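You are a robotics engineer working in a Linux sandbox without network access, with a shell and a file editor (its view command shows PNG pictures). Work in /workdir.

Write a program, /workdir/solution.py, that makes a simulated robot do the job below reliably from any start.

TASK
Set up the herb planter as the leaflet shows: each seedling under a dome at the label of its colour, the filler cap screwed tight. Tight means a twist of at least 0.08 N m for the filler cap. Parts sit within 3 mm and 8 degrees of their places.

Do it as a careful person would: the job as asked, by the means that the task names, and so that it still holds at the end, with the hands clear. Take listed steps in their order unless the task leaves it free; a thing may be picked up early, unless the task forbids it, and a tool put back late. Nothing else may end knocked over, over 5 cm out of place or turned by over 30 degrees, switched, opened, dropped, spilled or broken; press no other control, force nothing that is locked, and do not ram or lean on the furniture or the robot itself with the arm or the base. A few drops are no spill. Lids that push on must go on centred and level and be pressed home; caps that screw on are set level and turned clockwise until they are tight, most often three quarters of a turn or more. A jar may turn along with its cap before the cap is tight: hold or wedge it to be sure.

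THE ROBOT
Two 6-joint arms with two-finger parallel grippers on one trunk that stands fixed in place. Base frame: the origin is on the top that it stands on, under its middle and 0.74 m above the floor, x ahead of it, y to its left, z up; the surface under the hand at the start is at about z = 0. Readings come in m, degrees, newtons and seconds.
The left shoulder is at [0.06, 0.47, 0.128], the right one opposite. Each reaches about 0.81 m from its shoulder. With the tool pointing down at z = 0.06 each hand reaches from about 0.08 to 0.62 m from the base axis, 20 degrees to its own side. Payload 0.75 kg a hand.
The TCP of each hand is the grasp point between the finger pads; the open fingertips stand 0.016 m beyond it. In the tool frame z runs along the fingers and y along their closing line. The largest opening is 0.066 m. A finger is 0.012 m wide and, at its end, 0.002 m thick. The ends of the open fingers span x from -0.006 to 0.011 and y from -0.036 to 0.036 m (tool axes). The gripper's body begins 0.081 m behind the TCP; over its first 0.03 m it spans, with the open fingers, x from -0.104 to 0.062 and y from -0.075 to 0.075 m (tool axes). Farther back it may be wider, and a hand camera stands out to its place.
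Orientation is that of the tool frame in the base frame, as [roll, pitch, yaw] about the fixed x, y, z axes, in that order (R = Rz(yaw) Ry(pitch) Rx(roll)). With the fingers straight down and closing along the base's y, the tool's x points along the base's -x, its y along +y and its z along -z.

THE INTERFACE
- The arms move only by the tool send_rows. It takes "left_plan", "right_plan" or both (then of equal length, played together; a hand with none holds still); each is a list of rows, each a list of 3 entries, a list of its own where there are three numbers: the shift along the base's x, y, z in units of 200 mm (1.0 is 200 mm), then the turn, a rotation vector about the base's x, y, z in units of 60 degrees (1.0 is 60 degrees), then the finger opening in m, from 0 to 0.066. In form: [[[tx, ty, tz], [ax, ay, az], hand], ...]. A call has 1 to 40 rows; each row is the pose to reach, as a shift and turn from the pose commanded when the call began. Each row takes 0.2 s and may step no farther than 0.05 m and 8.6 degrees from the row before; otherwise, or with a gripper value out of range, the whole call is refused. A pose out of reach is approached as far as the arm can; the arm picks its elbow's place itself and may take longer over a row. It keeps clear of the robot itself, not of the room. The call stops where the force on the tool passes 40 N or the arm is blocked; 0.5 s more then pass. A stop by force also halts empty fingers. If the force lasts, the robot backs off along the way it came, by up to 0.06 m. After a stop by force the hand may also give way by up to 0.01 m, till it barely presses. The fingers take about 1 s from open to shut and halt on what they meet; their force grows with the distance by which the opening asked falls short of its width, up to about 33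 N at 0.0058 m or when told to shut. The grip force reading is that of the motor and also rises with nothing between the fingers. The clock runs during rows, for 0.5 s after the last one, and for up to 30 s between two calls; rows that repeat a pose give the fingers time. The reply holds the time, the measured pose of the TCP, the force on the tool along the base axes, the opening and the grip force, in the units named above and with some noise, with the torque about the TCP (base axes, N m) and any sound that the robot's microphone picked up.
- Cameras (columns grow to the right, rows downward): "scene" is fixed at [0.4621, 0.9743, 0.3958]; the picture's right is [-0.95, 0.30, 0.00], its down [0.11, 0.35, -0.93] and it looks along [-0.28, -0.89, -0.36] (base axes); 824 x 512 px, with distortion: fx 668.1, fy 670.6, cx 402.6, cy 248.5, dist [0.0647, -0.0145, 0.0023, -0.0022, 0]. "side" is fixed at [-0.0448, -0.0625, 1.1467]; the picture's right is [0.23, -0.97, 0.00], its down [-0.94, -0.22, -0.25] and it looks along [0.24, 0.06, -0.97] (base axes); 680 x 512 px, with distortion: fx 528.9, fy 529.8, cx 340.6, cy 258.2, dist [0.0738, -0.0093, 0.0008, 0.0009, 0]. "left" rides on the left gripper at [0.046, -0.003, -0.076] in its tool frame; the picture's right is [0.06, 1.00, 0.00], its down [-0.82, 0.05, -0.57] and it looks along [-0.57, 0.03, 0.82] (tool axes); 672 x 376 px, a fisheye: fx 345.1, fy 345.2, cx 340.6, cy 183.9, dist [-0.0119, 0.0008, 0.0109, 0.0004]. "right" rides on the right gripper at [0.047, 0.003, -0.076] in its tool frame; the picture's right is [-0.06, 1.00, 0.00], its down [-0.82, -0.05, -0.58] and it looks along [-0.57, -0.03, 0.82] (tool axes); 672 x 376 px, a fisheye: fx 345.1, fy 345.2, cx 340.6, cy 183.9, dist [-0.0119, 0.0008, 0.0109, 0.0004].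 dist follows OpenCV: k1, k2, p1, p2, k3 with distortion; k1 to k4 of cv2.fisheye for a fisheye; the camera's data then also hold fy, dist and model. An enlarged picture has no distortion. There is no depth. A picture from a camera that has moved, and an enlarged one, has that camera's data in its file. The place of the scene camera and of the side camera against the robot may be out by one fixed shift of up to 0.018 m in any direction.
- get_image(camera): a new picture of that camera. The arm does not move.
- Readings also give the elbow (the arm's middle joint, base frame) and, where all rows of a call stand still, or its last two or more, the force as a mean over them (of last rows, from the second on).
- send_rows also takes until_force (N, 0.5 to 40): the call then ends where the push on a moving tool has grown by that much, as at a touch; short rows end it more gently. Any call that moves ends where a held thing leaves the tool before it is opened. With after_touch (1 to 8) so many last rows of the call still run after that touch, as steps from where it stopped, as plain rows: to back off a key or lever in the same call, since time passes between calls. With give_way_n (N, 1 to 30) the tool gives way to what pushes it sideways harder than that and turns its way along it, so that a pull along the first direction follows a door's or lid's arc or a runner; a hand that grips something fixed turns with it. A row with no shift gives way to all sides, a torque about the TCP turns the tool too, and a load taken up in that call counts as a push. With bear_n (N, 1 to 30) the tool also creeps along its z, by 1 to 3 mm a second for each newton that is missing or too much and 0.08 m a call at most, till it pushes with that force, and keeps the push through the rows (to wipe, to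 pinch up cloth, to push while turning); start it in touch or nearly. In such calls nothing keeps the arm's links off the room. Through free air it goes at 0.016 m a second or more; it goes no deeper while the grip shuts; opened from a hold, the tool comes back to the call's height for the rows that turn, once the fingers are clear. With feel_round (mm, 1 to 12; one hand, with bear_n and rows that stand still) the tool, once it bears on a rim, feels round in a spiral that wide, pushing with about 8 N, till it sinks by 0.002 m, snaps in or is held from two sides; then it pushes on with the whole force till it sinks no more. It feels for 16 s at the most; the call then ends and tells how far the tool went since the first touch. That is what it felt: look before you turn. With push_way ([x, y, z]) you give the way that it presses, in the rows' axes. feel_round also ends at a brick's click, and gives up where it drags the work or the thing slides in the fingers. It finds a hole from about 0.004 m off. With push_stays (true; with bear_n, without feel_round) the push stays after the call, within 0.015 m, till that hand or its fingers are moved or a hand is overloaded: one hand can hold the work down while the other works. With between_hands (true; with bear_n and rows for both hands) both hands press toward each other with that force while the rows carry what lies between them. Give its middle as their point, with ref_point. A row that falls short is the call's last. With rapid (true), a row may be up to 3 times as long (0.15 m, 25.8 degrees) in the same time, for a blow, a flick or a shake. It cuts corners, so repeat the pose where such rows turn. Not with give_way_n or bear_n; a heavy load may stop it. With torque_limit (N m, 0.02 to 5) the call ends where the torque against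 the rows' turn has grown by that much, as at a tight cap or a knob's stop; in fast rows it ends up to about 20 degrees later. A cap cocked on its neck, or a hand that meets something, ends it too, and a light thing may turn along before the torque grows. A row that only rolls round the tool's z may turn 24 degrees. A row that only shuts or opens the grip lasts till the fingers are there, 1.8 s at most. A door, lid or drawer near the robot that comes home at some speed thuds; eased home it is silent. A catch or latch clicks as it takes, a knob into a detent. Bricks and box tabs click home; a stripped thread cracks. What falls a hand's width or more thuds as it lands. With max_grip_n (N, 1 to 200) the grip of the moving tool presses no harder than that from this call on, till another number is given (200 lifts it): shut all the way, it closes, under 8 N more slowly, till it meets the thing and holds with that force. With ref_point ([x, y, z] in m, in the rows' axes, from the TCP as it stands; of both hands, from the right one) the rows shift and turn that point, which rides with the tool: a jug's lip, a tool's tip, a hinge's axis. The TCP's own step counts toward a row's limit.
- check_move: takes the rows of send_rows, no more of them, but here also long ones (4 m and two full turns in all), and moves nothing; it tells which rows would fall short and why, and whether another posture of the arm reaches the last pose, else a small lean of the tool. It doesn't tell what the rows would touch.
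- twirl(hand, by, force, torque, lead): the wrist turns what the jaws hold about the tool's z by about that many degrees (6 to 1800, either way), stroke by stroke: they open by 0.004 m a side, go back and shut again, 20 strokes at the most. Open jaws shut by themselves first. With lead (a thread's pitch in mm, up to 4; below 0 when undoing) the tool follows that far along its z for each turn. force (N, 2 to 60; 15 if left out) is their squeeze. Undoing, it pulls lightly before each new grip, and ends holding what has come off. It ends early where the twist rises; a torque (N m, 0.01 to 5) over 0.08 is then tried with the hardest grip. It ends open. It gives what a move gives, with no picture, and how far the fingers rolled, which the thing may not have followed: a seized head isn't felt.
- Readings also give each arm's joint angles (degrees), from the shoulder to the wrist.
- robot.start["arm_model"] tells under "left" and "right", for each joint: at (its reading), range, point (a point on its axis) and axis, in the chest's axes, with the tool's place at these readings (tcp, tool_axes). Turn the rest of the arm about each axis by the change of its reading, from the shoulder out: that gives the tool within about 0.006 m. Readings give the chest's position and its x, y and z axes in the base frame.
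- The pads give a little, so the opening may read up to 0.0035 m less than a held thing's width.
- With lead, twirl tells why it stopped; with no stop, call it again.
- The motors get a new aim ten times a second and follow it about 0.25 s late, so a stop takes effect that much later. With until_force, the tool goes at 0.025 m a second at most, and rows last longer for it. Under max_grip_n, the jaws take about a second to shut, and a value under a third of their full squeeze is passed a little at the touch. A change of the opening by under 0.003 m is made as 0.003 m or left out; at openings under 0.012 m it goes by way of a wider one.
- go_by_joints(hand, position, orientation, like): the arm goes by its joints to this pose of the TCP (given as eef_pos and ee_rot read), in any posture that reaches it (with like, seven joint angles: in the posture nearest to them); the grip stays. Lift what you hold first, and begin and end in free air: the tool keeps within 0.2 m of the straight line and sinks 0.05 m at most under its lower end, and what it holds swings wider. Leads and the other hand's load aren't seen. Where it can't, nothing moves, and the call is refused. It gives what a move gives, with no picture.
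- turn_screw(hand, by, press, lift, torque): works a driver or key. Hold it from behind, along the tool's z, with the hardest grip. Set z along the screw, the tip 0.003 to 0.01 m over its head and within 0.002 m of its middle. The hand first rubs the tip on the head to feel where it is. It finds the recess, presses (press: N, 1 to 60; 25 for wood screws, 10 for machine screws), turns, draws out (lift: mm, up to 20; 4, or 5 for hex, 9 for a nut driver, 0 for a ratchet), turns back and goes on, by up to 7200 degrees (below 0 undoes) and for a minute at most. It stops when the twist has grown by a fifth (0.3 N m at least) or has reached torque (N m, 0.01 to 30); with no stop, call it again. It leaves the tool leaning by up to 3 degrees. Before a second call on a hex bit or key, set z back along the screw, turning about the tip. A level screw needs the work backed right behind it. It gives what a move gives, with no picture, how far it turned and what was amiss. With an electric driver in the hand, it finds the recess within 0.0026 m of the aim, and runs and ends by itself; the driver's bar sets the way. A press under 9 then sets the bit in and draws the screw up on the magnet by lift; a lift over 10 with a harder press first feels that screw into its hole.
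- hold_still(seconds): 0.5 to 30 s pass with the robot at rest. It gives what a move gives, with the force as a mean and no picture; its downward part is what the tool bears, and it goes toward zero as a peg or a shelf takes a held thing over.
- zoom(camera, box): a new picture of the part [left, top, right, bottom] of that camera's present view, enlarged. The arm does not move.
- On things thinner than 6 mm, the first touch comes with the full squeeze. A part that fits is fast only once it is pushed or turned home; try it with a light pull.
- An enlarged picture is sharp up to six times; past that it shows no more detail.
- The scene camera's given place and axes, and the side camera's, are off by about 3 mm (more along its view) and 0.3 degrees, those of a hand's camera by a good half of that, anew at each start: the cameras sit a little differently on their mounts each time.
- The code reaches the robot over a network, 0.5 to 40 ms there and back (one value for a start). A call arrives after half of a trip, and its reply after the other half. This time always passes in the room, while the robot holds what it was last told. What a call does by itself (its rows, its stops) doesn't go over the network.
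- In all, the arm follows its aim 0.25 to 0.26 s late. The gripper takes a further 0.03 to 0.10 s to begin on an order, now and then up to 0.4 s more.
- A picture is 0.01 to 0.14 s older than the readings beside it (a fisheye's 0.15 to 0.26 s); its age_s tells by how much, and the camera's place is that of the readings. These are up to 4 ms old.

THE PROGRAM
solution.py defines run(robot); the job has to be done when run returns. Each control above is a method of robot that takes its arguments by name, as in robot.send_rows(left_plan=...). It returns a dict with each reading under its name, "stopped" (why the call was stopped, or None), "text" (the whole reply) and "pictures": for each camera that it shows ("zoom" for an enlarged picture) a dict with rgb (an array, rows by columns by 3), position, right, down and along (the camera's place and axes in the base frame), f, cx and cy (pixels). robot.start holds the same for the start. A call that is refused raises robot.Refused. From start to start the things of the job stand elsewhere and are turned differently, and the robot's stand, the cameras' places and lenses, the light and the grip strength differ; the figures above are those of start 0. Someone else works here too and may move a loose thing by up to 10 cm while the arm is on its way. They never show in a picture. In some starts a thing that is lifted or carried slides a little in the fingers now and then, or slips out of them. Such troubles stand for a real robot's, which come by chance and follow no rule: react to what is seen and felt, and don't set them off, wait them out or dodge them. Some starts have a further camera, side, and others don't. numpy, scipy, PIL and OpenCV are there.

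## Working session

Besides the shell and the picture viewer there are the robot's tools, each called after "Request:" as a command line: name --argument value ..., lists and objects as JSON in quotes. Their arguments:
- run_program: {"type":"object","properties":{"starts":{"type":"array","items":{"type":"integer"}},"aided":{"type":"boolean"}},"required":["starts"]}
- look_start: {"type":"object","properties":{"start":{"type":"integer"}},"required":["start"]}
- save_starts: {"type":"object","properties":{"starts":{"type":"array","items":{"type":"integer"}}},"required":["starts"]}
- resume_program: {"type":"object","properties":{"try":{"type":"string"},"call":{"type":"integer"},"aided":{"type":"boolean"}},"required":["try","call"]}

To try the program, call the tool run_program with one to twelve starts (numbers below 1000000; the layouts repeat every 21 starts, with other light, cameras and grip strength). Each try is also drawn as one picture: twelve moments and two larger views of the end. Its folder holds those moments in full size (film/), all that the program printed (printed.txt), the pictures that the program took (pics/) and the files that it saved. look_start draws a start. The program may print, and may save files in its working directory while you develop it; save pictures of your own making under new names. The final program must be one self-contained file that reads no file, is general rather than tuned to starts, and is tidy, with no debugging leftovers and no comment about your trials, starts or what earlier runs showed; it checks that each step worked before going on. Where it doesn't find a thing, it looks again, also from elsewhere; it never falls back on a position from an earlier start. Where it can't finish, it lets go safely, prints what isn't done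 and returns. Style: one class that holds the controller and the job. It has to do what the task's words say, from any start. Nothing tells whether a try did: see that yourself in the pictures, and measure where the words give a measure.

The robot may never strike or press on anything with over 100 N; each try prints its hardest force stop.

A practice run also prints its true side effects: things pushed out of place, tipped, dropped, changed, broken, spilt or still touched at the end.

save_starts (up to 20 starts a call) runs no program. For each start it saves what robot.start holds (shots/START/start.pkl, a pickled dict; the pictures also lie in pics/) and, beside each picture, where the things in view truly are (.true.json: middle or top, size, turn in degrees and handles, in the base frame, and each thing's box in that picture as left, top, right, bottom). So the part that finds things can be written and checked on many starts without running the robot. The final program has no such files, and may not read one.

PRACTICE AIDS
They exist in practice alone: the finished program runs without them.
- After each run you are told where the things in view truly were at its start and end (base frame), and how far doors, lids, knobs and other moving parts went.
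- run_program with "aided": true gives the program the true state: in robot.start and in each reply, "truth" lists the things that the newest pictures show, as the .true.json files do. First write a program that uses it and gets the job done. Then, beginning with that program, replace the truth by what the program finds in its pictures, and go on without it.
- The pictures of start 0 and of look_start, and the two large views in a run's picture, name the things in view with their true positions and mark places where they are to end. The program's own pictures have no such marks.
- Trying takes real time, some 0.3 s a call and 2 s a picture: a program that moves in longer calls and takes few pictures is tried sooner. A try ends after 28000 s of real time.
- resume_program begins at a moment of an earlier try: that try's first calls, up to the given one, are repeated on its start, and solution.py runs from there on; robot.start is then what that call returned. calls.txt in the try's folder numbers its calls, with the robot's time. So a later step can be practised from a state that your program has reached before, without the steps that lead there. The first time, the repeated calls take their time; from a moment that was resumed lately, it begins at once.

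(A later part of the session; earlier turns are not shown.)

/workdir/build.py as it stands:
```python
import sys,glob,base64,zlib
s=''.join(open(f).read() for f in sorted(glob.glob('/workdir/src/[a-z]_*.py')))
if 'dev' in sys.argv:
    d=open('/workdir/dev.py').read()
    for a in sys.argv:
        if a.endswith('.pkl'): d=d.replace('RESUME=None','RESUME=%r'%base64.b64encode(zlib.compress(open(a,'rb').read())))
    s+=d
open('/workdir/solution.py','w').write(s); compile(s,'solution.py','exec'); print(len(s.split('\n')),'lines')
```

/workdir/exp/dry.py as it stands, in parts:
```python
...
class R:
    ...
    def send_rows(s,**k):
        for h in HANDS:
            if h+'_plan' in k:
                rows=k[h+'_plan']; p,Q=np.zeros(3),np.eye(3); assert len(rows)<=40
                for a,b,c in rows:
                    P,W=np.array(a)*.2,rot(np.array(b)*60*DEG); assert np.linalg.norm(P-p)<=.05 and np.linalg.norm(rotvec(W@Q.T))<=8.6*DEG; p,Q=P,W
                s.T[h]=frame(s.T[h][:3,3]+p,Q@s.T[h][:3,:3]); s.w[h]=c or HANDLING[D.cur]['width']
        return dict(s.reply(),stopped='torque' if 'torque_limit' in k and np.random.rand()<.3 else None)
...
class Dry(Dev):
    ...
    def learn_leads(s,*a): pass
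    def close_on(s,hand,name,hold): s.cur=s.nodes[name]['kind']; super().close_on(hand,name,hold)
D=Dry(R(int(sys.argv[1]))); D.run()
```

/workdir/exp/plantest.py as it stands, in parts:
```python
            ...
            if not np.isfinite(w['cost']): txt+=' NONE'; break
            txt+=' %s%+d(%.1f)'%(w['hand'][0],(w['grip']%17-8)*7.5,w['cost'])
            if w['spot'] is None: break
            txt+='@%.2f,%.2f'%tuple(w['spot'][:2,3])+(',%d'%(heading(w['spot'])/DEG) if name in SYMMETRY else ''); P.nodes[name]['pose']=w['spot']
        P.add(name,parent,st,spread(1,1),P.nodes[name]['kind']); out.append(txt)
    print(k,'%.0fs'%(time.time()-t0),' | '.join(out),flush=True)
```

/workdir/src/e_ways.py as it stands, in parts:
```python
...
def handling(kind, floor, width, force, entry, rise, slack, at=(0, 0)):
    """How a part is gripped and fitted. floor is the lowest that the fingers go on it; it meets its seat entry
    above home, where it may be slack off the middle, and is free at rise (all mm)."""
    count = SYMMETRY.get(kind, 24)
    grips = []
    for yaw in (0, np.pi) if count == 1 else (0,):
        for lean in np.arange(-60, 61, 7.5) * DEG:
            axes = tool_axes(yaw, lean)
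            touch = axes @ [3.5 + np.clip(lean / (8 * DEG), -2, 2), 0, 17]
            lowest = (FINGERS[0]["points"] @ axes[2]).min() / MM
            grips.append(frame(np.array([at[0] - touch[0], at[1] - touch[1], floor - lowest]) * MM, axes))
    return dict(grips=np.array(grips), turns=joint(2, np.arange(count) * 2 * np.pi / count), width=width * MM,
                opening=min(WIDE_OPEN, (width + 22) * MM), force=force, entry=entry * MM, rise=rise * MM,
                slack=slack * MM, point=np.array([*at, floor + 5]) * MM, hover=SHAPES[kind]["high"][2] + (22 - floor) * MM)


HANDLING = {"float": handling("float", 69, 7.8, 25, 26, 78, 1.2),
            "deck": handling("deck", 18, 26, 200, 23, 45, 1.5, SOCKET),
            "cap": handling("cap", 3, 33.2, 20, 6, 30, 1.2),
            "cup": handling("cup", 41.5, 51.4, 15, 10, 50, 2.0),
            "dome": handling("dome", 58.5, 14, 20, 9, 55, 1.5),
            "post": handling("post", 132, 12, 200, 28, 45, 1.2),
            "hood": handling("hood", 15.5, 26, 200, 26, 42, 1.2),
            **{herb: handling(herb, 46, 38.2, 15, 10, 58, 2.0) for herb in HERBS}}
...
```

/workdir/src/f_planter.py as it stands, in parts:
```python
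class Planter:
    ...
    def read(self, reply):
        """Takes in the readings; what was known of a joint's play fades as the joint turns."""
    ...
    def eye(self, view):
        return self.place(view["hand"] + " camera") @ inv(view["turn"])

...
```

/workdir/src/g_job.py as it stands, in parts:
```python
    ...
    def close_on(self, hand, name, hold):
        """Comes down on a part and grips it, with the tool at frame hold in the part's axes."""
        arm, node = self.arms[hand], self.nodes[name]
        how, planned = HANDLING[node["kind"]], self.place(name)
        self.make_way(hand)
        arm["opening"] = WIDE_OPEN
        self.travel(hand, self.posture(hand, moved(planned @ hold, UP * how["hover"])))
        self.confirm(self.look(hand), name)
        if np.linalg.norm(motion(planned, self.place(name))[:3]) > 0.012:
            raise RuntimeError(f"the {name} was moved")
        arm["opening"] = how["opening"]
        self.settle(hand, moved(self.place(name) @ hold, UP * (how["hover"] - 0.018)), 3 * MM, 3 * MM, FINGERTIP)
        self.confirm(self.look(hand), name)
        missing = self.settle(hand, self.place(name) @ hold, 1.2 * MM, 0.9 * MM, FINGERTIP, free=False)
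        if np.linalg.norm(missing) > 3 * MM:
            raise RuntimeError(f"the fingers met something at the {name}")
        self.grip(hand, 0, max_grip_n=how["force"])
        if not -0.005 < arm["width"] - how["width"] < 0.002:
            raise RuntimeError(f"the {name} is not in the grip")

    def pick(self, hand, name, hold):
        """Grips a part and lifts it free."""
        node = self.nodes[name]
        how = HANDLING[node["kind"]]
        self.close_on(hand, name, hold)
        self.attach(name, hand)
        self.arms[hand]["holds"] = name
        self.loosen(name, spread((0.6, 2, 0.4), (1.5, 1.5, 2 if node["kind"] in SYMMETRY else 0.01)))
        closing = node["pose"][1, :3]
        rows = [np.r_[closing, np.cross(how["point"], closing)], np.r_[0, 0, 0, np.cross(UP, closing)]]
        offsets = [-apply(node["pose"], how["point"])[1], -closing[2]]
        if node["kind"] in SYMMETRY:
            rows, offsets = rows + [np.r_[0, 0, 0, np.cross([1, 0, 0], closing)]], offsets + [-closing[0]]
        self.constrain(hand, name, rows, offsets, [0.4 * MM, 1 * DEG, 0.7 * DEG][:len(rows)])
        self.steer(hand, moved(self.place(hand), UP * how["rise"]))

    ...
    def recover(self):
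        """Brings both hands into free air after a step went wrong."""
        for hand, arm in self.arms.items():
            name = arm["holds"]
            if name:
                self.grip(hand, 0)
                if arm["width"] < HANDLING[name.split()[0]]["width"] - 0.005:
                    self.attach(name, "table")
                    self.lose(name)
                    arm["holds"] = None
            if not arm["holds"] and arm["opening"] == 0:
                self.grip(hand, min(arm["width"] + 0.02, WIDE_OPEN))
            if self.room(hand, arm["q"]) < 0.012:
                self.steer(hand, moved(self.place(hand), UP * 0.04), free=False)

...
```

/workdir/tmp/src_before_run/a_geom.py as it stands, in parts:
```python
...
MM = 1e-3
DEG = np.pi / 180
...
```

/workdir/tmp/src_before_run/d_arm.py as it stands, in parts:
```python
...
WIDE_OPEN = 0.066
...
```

```bash
cd /workdir && python3 - <<'EOF'
def rep(a,b):
    global s
    assert a in s,a
    s=s.replace(a,b)
s=open('src/e_ways.py').read()
rep('''    """How a part is gripped and fitted. floor is the lowest that the fingers go on it; it meets its seat entry
    above home, where it may be slack off the middle, and is free at rise (all mm)."""''','''    """How a part is gripped and fitted. floor is the lowest that the fingers go on it, and width its measure along
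    y, or along x and y if both serve. It meets its seat entry above home, where it may be slack off the middle,
    and is free at rise (all mm)."""''')
rep('''    for yaw in (0, np.pi) if count == 1 else (0,):''','''    for yaw in np.arange(0, 360 / count, 180 / np.size(width)) * DEG:''')
rep('''width=width * MM,
                opening=min(WIDE_OPEN, (width + 22) * MM),''','''width=np.multiply(width, MM),
                opening=min(WIDE_OPEN, (np.max(width) + 20) * MM),''')
rep('handling("hood", 15.5, 26, 200','handling("hood", 15.5, (34, 26), 200')
open('src/e_ways.py','w').write(s)
s=open('src/g_job.py').read()
rep('''arm["width"] - how["width"] < 0.002''','''arm["width"] - np.linalg.norm(hold[:2, 1] * how["width"]) < 0.002''')
rep('''            rows, offsets = rows + [np.r_[0, 0, 0, np.cross([1, 0, 0], closing)]], offsets + [-closing[0]]''','''            across = np.eye(3)[np.abs(closing[:2]).argmin()]
            rows, offsets = rows + [np.r_[0, 0, 0, np.cross(across, closing)]], offsets + [-closing @ across]''')
rep('''HANDLING[name.split()[0]]["width"] - 0.005''','''HANDLING[name.split()[0]]["width"].min() - 0.005''')
open('src/g_job.py','w').write(s)
s=open('exp/plantest.py').read()
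rep("""' %s%+d(%.1f)'%(w['hand'][0],(w['grip']%17-8)*7.5,w['cost'])""","""' %s%+d%s(%.1f)'%(w['hand'][0],np.arcsin(w['hold'][2,0])/DEG,'x' if name=='hood' and abs(w['hold'][0,1])>.5 else '',w['cost'])""")
rep("out.append(txt)","out+=[txt]*('@' in txt or 'NONE' in txt or w['cost']>1.5 or name=='hood')")
open('exp/plantest.py','w').write(s)
s=open('exp/dry.py').read()
rep("c or HANDLING[D.cur]['width']","c or D.cur")
rep("s.cur=s.nodes[name]['kind'];","s.cur=np.linalg.norm(hold[:2,1]*HANDLING[s.nodes[name]['kind']]['width']);")
open('exp/dry.py','w').write(s)
EOF
export OMP_NUM_THREADS=1 OPENBLAS_NUM_THREADS=1; (python3 exp/plantest.py 0 1 2 3 4 5 6 7 8 9 > tmp/p1.txt 2>&1 &) ; python3 exp/plantest.py 10 11 12 13 14 15 16 17 18 19 > tmp/p2.txt 2>&1; sleep 15; cat tmp/p1.txt tmp/p2.txt | cut -c1-330
```

```text
Traceback (most recent call last):
  File "/workdir/exp/plantest.py", line 39, in <module>
    P.add(name,parent,st,spread(1,1),P.nodes[name]['kind']); out+=[txt]*('@' in txt or 'NONE' in txt or w['cost']>1.5 or name=='hood')
                                                                  ~~~~~^^~~~~~~~~~~~~~~~~~~~~~~~~~~~~~~~~~~~~~~~~~~~~~~~~~~~~~~~~~~~~~
TypeError: can't multiply sequence by non-int of type 'numpy.bool'
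Traceback (most recent call last):
  File "/workdir/exp/plantest.py", line 39, in <module>
    P.add(name,parent,st,spread(1,1),P.nodes[name]['kind']); out+=[txt]*('@' in txt or 'NONE' in txt or w['cost']>1.5 or name=='hood')
                                                                  ~~~~~^^~~~~~~~~~~~~~~~~~~~~~~~~~~~~~~~~~~~~~~~~~~~~~~~~~~~~~~~~~~~~~
TypeError: can't multiply sequence by non-int of type 'numpy.bool'
```

```bash
cd /workdir && wc -l src/*.py dev.py build.py && cat exp/plantest.py
```

```text
   136 src/a_geom.py
   255 src/b_parts.py
   217 src/c_vision.py
   133 src/d_arm.py
   116 src/e_ways.py
   492 src/f_planter.py
   433 src/g_job.py
    98 dev.py
     8 build.py
  1888 total
import sys,pickle,json,time,glob
exec(''.join(open(f).read() for f in sorted(glob.glob('/workdir/src/[a-f]_*.py'))))
np.set_printoptions(precision=2,suppress=True,linewidth=200)
KIND={'planter tank':'tank','planter deck':'deck','level float':'float','planting cup':'cup','basil seedling':'green','shiso seedling':'purple','chive seedling':'yellow','seedling dome':'dome','lamp post':'post','lamp hood':'hood','filler cap':'cap','post holder':'stand','seedling holder':'tray'}
def truthT(t):
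    T=frame([t['centre'][0],t['centre'][1],t['foot_top_z'][0]],yaw=t['yaw']*DEG)
    return T@frame([0,.0295,0]) if t['name']=='lamp hood' else T
def all_truth(k):
    out=[]
    for f in sorted(glob.glob(f'/workdir/shots/{k}/pics/*.true.json')):
        for t in json.load(open(f))['things']:
            if t['name'] in KIND and not any(u['name']==t['name'] and np.allclose(u['centre'],t['centre'],atol=.003) for u in out): out.append(t)
    return out
class Fake:
    def __init__(s,k): s.start=pickle.load(open(f'/workdir/shots/{k}/start.pkl','rb'))
def world(k):
    P=Planter(Fake(k)); n={}
    for t in all_truth(k):
        kind=KIND[t['name']]; n[kind]=n.get(kind,0)+1
        P.add(kind+(' %d'%n[kind] if kind in('cup','dome') else ''),'table',truthT(t),spread(1,1),kind)
    D=P.place('deck'); far=apply(D,SHAPES['deck']['corners'])[:,0].max()
    P.add('leaflet','table',frame([max(.49,far+.02),0,0],yaw=-90*DEG),spread(1,1),'leaflet'); P.floor=0
    return P
if __name__=='__main__':
  for k in map(int,sys.argv[1:]):
    P=world(k); out=[]; t0=time.time()
    jobs=[('float','tank',seat(STEM_HOLE,4)),('deck','tank',seat((0,0),64)),('cap','deck',seat(NECK,17))]
    jobs+=[('cup %d'%(i+1),'deck',seat(HOLES[i],-22)) for i in range(3)]+[(HERBS[i],'cup %d'%(i+1),seat((0,0),3)) for i in range(3)]
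    jobs+=[('dome %d'%(i+1),'cup %d'%(i+1),seat((0,0),39)) for i in range(3)]+[('post','deck',seat(SOCKET,14)),('hood','post',seat((0,0),134))]
    for name,parent,st in jobs:
        if name not in P.nodes or parent not in P.nodes: out.append(name+' ?'); continue
        txt=name+':'
        for leg in range(3):
            w=P.plan(name,P.place(parent)@st); how=HANDLING[P.nodes[name]['kind']]
            if not np.isfinite(w['cost']): txt+=' NONE'; break
            txt+=' %s%+d%s(%.1f)'%(w['hand'][0],np.arcsin(w['hold'][2,0])/DEG,'x' if name=='hood' and abs(w['hold'][0,1])>.5 else '',w['cost'])
            if w['spot'] is None: break
            txt+='@%.2f,%.2f'%tuple(w['spot'][:2,3])+(',%d'%(heading(w['spot'])/DEG) if name in SYMMETRY else ''); P.nodes[name]['pose']=w['spot']
        P.add(name,parent,st,spread(1,1),P.nodes[name]['kind']); out+=[txt]*('@' in txt or 'NONE' in txt or w['cost']>1.5 or name=='hood')
    print(k,'%.0fs'%(time.time()-t0),' | '.join(out),flush=True)
```

```bash
cd /workdir && cat src/a_geom.py src/b_parts.py
```

```text
"""Sets up the herb planter, guided by the two hand cameras."""
import cv2
import numpy as np
from scipy.spatial import ConvexHull
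from scipy.spatial.transform import Rotation

MM = 1e-3
DEG = np.pi / 180
UP = np.array([0.0, 0.0, 1.0])


# ------------------------------------------------------------------ geometry

def unit(v):
    v = np.asarray(v, float)
    return v / (np.linalg.norm(v, axis=-1, keepdims=True) + 1e-12)


def skew(w):
    return np.array([[0, -w[2], w[1]], [w[2], 0, -w[0]], [-w[1], w[0], 0]], float)


def rot(w):
    """Rotation matrix of a rotation vector."""
    angle = np.sqrt(w[0] ** 2 + w[1] ** 2 + w[2] ** 2)
    if angle < 1e-12:
        return np.eye(3)
    k = skew(w) / angle
    return np.eye(3) + np.sin(angle) * k + (1 - np.cos(angle)) * k @ k


def rotvec(R):
    return Rotation.from_matrix(R).as_rotvec()


def frame(p=(0, 0, 0), R=None, yaw=0.0):
    T = np.eye(4)
    T[:3, :3] = rot(UP * yaw) if R is None else R
    T[:3, 3] = p
    return T


def inv(T):
    return frame(-T[:3, :3].T @ T[:3, 3], T[:3, :3].T)


def apply(T, points):
    return np.asarray(points, float) @ T[:3, :3].T + T[:3, 3]


def step(d):
    """Frame of a small motion (shift, rotation vector)."""
    return frame(d[:3], rot(d[3:]))


def motion(A, B):
    """The small motion, in A's axes, that takes frame A to frame B."""
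    D = inv(A) @ B
    return np.r_[D[:3, 3], rotvec(D[:3, :3])]


def adjoint(T):
    """Maps a small motion of frame T from its own axes to those of its parent."""
    R = T[:3, :3]
    return np.block([[R, skew(T[:3, 3]) @ R], [np.zeros((3, 3)), R]])


def moved(T, shift):
    return frame(T[:3, 3] + shift, T[:3, :3])


def heading(T):
    return np.arctan2(T[1, 0], T[0, 0])


def tilt(T):
    return np.arccos(np.clip(T[2, 2], -1, 1))


def wrap(angle, period=2 * np.pi):
    return (angle + period / 2) % period - period / 2


def tool_axes(yaw, lean=0.0):
    """Fingers down, the camera looking along yaw, the fingertips leaning that way by lean."""
    return rot(UP * yaw) @ rot([0, -lean, 0]) @ np.diag([-1.0, 1.0, -1.0])


def spread(shift, turn):
    """Covariance of a pose from its standard deviations in mm and degrees."""
    return np.diag(np.r_[np.broadcast_to(shift, 3) * MM, np.broadcast_to(turn, 3) * DEG] ** 2)


# ------------------------------------------------------------------ cameras

def project(lens, points):
    """Pixels of points given in the camera's axes."""
    x, y, z = points[..., 0], points[..., 1], points[..., 2]
    if lens.get("model") == "fisheye":
        r = np.hypot(x, y) + 1e-12
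        a = np.arctan2(r, z)
        k, a2 = lens["dist"], np.minimum(a, 1.3) ** 2
        s = a * (1 + a2 * (k[0] + a2 * (k[1] + a2 * (k[2] + a2 * k[3])))) / r
        x, y = x * s, y * s
    else:
        z = np.maximum(z, 1e-3)
        x, y = x / z, y / z
        if lens.get("model") == "radial":
            k1, k2, p1, p2, k3 = lens["dist"]
            r2 = np.minimum(x * x + y * y, 1.0)
            s = 1 + r2 * (k1 + r2 * (k2 + r2 * k3))
            x, y = (x * s + 2 * p1 * x * y + p2 * (r2 + 2 * x * x),
                    y * s + 2 * p2 * x * y + p1 * (r2 + 2 * y * y))
    return np.stack([lens["f"] * x + lens["cx"], lens.get("fy", lens["f"]) * y + lens["cy"]], -1)


def rays(lens, pixels):
    """Unit directions, in the camera's axes, of pixels."""
    pixels = np.asarray(pixels, float)
    scale = np.array([lens["f"], lens.get("fy", lens["f"])])
    xy = (pixels - [lens["cx"], lens["cy"]]) / scale
    for _ in range(5):
        r = np.linalg.norm(xy, axis=-1, keepdims=True) + 1e-12
        if lens.get("model") == "fisheye":
            d = np.concatenate([xy / r * np.sin(r), np.cos(r)], -1)
        else:
            d = unit(np.concatenate([xy, np.ones_like(r)], -1))
        xy = xy + (pixels - project(lens, d)) / scale
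    return d


def camera_frame(picture):
    axes = np.array([picture["right"], picture["down"], picture["along"]], float).T
    return frame(picture["position"], Rotation.from_matrix(axes).as_matrix())


# ------------------------------------------------------------------ the parts' shapes (mm)

# Colour as log red/green and log blue/green (mean, mean, spread, spread), then its range of brightness.
COLOURS = {
    "none": (9, 9, 1, 1, 0, 0),
    "mirror": (0, 0, 9, 9, 0, 255),
    "table": (-0.13, -0.38, 0.06, 0.11, 20, 255),
    "white": (0.04, -0.12, 0.07, 0.11, 70, 255),
    "wood": (0.24, -0.62, 0.11, 0.2, 30, 255),
    "black": (0.0, -0.06, 0.07, 0.11, 0, 105),
    "blue": (-0.8, 0.55, 0.55, 0.3, 20, 255),
    "red": (1.25, -0.2, 0.5, 0.35, 25, 255),
    "cork": (0.35, -0.45, 0.16, 0.2, 40, 255),
    "soil": (0.33, -0.25, 0.16, 0.18, 12, 135),
    "green": (-0.85, -0.7, 0.36, 0.35, 22, 255),
    "purple": (0.42, 0.5, 0.28, 0.33, 18, 255),
    "yellow": (0.22, -1.6, 0.16, 0.55, 30, 255),
    "glass": (-0.15, -0.2, 0.08, 0.08, 35, 255),
}
COLOUR_ID = {name: k for k, name in enumerate(COLOURS)}
HERBS = ("green", "purple", "yellow")
TABLE = np.array([(-0.06, -0.66), (0.72, 0.65)])  # the corners of the ground that is searched (m)
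HOLES = ((-85, -12), (0, -12), (85, -12))
STEM_HOLE, NECK, SOCKET = (124, 39), (-126, 41), (0, 44)


def solid(points, colour, hides_own=True):
    """A convex piece, as planes; it hides what lies behind it and is an obstacle."""
    points = np.asarray(points, float) * MM
    planes = np.unique(ConvexHull(points).equations.round(6), axis=0)
    middle = (points.min(0) + points.max(0)) / 2
    return dict(planes=planes, colour=colour, hides_own=hides_own, middle=middle, points=points,
                radius=np.linalg.norm(points - middle, axis=1).max())


def block(x, y, z, colour, hides_own=True):
    return solid([(a, b, c) for a in x for b in y for c in z], colour, hides_own)


def drum(profile, colour, at=(0, 0), hides_own=True):
    turn = np.arange(16) * np.pi / 8
    return solid([(at[0] + r * np.cos(a), at[1] + r * np.sin(a), z) for r, z in profile for a in turn],
                 colour, hides_own)


def edge(points, tangent, face_a, face_b, spacing, rounding=0.0, crease=False):
    """Samples of an edge between two faces, each given as (normal, colour, width). The tangent runs with
    face a on its left. A crease shows by shading alone, face a being the brighter."""
    n = len(points)
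    return dict(P=np.asarray(points, float) * MM, D=np.broadcast_to(unit(tangent), (n, 3)),
                A=np.broadcast_to(unit(face_a[0]), (n, 3)), B=np.broadcast_to(unit(face_b[0]), (n, 3)),
                a=np.full(n, COLOUR_ID[face_a[1]]), b=np.full(n, COLOUR_ID[face_b[1]]),
                width_a=np.full(n, face_a[2] * MM), width_b=np.full(n, face_b[2] * MM),
                spacing=np.full(n, spacing * MM), rounding=np.full(n, rounding * MM), crease=np.full(n, crease))


def line(start, end, face_a, face_b, spacing=1.5, rounding=0.0, crease=False):
    start, end = np.array(start, float), np.array(end, float)
    length, tangent, trim = np.linalg.norm(end - start), unit(end - start), 1.0 + rounding
    along = np.linspace(trim, length - trim, max(2, int((length - 2 * trim) / spacing + 1.37)))
    return edge(start + along[:, None] * tangent, tangent, face_a, face_b, spacing, rounding, crease)


def sides(x, y):
    """Start, end and outward normal of a rectangle's sides, anticlockwise."""
    corners = np.array([(x[0], y[0], 0), (x[1], y[0], 0), (x[1], y[1], 0), (x[0], y[1], 0)], float)
    return [(p, q, unit(np.cross(q - p, UP))) for p, q in zip(corners, np.roll(corners, -1, 0))]


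def box_edges(x, y, z, colour, crease=False, **options):
    edges, height = [], z[1] - z[0]
    for p, q, out in sides(x, y):
        top, bottom = UP * z[1], UP * z[0]
        edges += [line(p + top, q + top, (UP, colour, 50), (out, colour, height), crease=crease, **options),
                  line(p + bottom, q + bottom, (out, colour, height), (-UP, colour, 50), **options),
                  line(p + bottom, p + top, (np.cross(out, UP), colour, 50), (out, colour, 50), **options)]
    return edges


def mouth_edges(x, y, z, colour, **options):
    """The edges of a rectangular opening in a top face."""
    return [line(q + UP * z, p + UP * z, (UP, colour, 50), (-out, colour, 50), crease=True, **options)
            for p, q, out in sides(x, y)]


def lathe(profile, at=(0, 0), spacing=1.5, skip=(), creases=()):
    """Edges and flanks of a turned shape. Its profile (r, z, colour of the stretch that follows, and any
    rounding) runs up the outside and down the inside; skip and creases are indices of its points."""
    at = np.array([at[0], at[1], 0.0])
    stretch = [np.subtract(q[:2], p[:2]) for p, q in zip(profile, profile[1:])]
    edges, flanks = [], []
    for k, (r, z, colour, *rounding) in enumerate(profile[:-1]):
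        r1, z1 = profile[k + 1][:2]
        if z1 > z + 1 and colour != "none":
            flanks.append(dict(at=at * MM, ends=np.array([[r, z], [r1, z1]]) * MM, colour=COLOUR_ID[colour],
                               spacing=spacing * MM))
        if k == 0 or k in skip:
            continue
        turn = np.linspace(0, 2 * np.pi, int(2 * np.pi * r / spacing), endpoint=False)
        out = np.stack([np.cos(turn), np.sin(turn), 0 * turn], 1)
        after, before = [(out * stretch[j][1] - UP * stretch[j][0], profile[j][2], np.linalg.norm(stretch[j]))
                         for j in (k, k - 1)]
        way, faces = (1, (after, before)) if stretch[k][1] > -1 else (-1, (before, after))
        edges.append(edge(at + out * r + UP * z, way * np.cross(UP, out), *faces, spacing, sum(rounding), k in creases))
    return edges, flanks


def skin(piece, spacing):
    """Points all over a solid's surface."""
    low, high = piece["points"].min(0), piece["points"].max(0)
    axes = [np.linspace(a, b, int((b - a) / (spacing * MM) + 1.9)) for a, b in zip(low, high)]
    grid = np.stack(np.meshgrid(*axes), -1).reshape(-1, 3)
    heights = grid @ piece["planes"][:, :3].T + piece["planes"][:, 3]
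    height, face = heights.max(1), heights.argmax(1)
    points = (grid - piece["planes"][face, :3] * height[:, None])[np.abs(height) < 0.5 * spacing * MM]
    inside = (points @ piece["planes"][:, :3].T + piece["planes"][:, 3]).max(1) < 0.3 * MM
    return np.vstack([piece["points"], points[inside]])


def shape(solids, edges=(), turned=(), spacing=14):
    edges = list(edges) + [e for ring, _ in turned for e in ring]
    for piece in solids:
        piece["skin"] = skin(piece, spacing)
    points = np.vstack([piece["skin"] for piece in solids])
    points = points[np.unique((points / (0.25 * spacing * MM)).round(), axis=0, return_index=True)[1]]
    low, high = points.min(0), points.max(0)
    return dict(solids=solids, flanks=[f for _, flanks in turned for f in flanks], points=points, low=low, high=high,
                colours={name for name, k in COLOUR_ID.items() if any((e["a"] == k).any() for e in edges)},
                corners=points[ConvexHull(points).vertices], middle=(low + high) / 2,
                radius=np.linalg.norm(points - (low + high) / 2, axis=1).max(),
                edges={key: np.concatenate([e[key] for e in edges]) for key in edges[0]} if edges else None)


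def tank_shape():
    solids = [block((-150, 150), y, (0, 70), "white") for y in ((-65, -61), (61, 65))]
    solids += [block(x, (-65, 65), (0, 70), "white") for x in ((-150, -146), (146, 150))]
    solids.append(block((-150, 150), (-65, 65), (0, 4), "white"))
    edges = []
    for p, q, out in sides((-150, 150), (-65, 65)):
        p, q = p + unit(q - p) * 7, q - unit(q - p) * 7
        edges += [line(p + 70 * UP, q + 70 * UP, (UP, "white", 50), (out, "white", 70), 3.0, 2.0),
                  line(p, q, (out, "mirror", 70), (-UP, "mirror", 50), 3.0, 4.4)]
    return shape(solids, edges, spacing=30)


def sleeve_shape():
    profile = [(16, 4, "none"), (16, 34, "mirror"), (12.8, 34, "mirror"), (12.8, 4, "none")]
    return shape([drum([(16, 4), (16, 34)], "white")], [], [lathe(profile, spacing=1.0, skip=(1,), creases=(2,))])


def deck_shape(labels=()):
    board, socket = ((-150, 150), (-65, 65), (6.4, 14)), ((-17, 17), (31, 57), (14, 42))
    solids = [block(*board, "wood", hides_own=False), block(*socket, "white"),
              drum([(12.4, 14), (12.4, 24)], "white", NECK)]
    edges = box_edges(*board, "wood", crease=True, spacing=2.5, rounding=0.8) + box_edges(*socket, "white", rounding=0.9)
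    edges += mouth_edges((-10.2, 10.2), (37.8, 50.2), 40.5, "white")
    for (x, _), herb in zip(HOLES, labels):
        edges += [line(p + 14.2 * UP, q + 14.2 * UP, (UP, herb, 15), (UP, "wood", 15), spacing=2.0)
                  for p, q, _ in sides((x - 26, x + 26), (-61, -46))]
    turned = [lathe([(40, 14, "wood"), (23.4, 14, "wood", 1.0), (23.4, 6.4, "wood"), (40, 6.4, "none")], at, 2.0)
              for at in HOLES]
    turned.append(lathe([(20, 14, "wood"), (5.5, 14, "wood", 1.0), (5.5, 6, "none")], STEM_HOLE, 1.0, creases=(1,)))
    turned.append(lathe([(12.4, 14, "white"), (12.4, 24.2, "white", 1.2), (8.7, 24.2, "white"), (8.7, 14, "none")],
                        NECK, 1.0, creases=(2,)))
    return shape(solids, edges, turned)


def float_shape():
    profile = [(0, 0, "cork"), (11.8, 0, "cork", 1.0), (11.8, 18, "cork", 0.8), (3.9, 18, "red"), (3.9, 84.5, "red"),
               (2, 89, "red"), (0, 89, "none")]
    return shape([drum([(12, 0), (12, 18)], "cork"), drum([(4, 18), (4, 84.5), (2, 89)], "red")], [],
                 [lathe(profile, spacing=1.0, skip=(4,))])


def cap_shape():
    profile = [(0, 0, "blue"), (16.6, 0, "blue"), (16.6, 16, "blue", 1.6), (0, 16, "none")]
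    return shape([drum([(16.8, 0), (16.8, 16)], "blue")], [], [lathe(profile, spacing=1.0)])


def cup_shape():
    profile = [(0, 0), (17.5, 0), (23, 36), (28.9, 36), (28.9, 39), (25.7, 39), (25.7, 45.5), (23.7, 48), (21, 48), (21, 30)]
    solids = [drum(profile[a:b], "black") for a, b in ((1, 3), (3, 5), (5, 8))]
    return shape(solids, [], [lathe([(r, z, "black") for r, z in profile], skip=(6,), creases=(8,))])


def seedling_shape(herb):
    solids = [drum([(13.4, 0), (19.1, 39.7), (19.1, 53)], "soil"), drum([(4, 53), (15, 64), (15, 73), (6, 79)], "none")]
    profile = [(0, 0, "soil"), (13.4, 0, "soil"), (19.1, 39.7, herb), (19.1, 53, "soil"), (0, 53, "none")]
    return shape(solids, [], [lathe(profile, spacing=1.0)])


def dome_shape():
    glass = [(28.7, 0), (28.7, 40.5), (26.5, 49), (20, 55), (7, 56.5)]
    knob = [(0, 56.5, "white"), (7, 56.5, "white"), (7, 69, "white", 1.7), (0, 69, "none")]
    return shape([drum(glass, "glass", hides_own=False), drum([(7, 56.5), (7, 69)], "white")], [],
                 [lathe([(r, z, "mirror") for r, z in [(0, 0)] + glass]), lathe(knob, spacing=0.8)])


def post_shape():
    x, y = (-10, 10), (-6, 6)
    return shape([block(x, y, (0, 160), "mirror")], box_edges(x, y, (1.5, 158.5), "mirror"))


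def hood_shape():
    boxes = [(((-17, 17), (-13, 13), (0, 30)), 1.1), (((-12, 12), (-40, -13), (0.4, 13.7)), 1.7),
             (((-115, 115), (-72, -40), (0.4, 18)), 3.9)]
    return shape([block(*size, "white") for size, _ in boxes],
                 [e for size, rounding in boxes for e in box_edges(*size, "white", rounding=rounding)])


def holder_shape(size, colour):
    return shape([block(*size, colour)], box_edges(*size, colour, spacing=2.0, rounding=1.2))


def leaflet_shape():
    corners = np.array([(-212, 0, 0), (212, 0, 0), (212, 170, 243), (-212, 170, 243)], float)
    front = np.cross(corners[1] - corners[0], corners[3] - corners[0])
    edges = [line(p, q, (front, "white", 50), (-front + np.cross(q - p, front) / 400, "white", 1), 4.0)
             for p, q in zip(corners[[3, 0, 1]], corners[:3])]
    return shape([solid([*corners, (-212, 170, 0), (212, 170, 0)], "white")], edges, spacing=40)


def finger_shape(side):
    """One finger, its inner tip edge in the plane y = 0 of the tool."""
    sections = (((-2, 9), (0, 2), 17), ((-9, 14), (1, 11), -5), ((-19, 22), (3, 23), -34), ((-22, 32), (5, 33), -55),
                ((-22, 32), (6, 33), -80))
    hull = [(x, side * y, z) for xs, ys, z in sections for x in xs for y in ys]
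    return shape([solid(hull, "black", hides_own=False)], spacing=16)


def tips_shape():
    """The outline of the open fingertips as the hand's own camera sees it."""
    corners = np.array([(13, 44, -5), (8.7, 34, 17), (8.7, 33, 17), (-1.5, 33, 17), (-8.1, 34.5, -5)])
    ends = [(corners[k], corners[k + 1]) for k in (0, 2, 3)]
    ends += [(q * [1, -1, 1], p * [1, -1, 1]) for p, q in ends]
    return shape([block((-20, 20), (-20, 20), (-120, -100), "black")],
                 [line(p, q, (-UP, "black", 500), (UP, "black", 500), 1.2) for p, q in ends])


SHAPES = {"tank": tank_shape(), "sleeve": sleeve_shape(), "deck": deck_shape(), "float": float_shape(),
          "cap": cap_shape(), "cup": cup_shape(), "dome": dome_shape(), "post": post_shape(), "hood": hood_shape(),
          "stand": holder_shape(((-35, 35), (-35, 35), (0, 28)), "wood"),
          "tray": holder_shape(((-110, 110), (-25, 25), (0, 24)), "black"),
          "leaflet": leaflet_shape(), **{herb: seedling_shape(herb) for herb in HERBS}}
FINGERS, TIPS = [finger_shape(1), finger_shape(-1)], tips_shape()
PALM = shape([block((-24, 32), (-75, 75), (-112, -81), "black"), block((32, 65), (-23, 23), (-150, -66), "black"),
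              block((-104, -24), (-26, 26), (-150, -90), "black"), block((-38, 38), (-38, 38), (-225, -112), "black")],
             spacing=22)
LINK = shape([block((-20, 320), (-40, 40), (-35, 35), "black")], spacing=45)
ARM_BASE = shape([drum([(108, 0), (108, 10)], "black"), drum([(70, 10), (70, 80)], "black"),
                  drum([(50, 80), (50, 190)], "black"), block((-190, -50), (-50, 50), (0, 70), "black")], spacing=40)
MAST = shape([drum([(48, 0), (48, 45)], "black"), drum([(36, 45), (36, 95)], "black"),
              solid([(x + dx, y, z) for x, z in ((0, 90), (-200, 700)) for dx in (-22, 22) for y in (-22, 22)], "black")],
             spacing=40)
```

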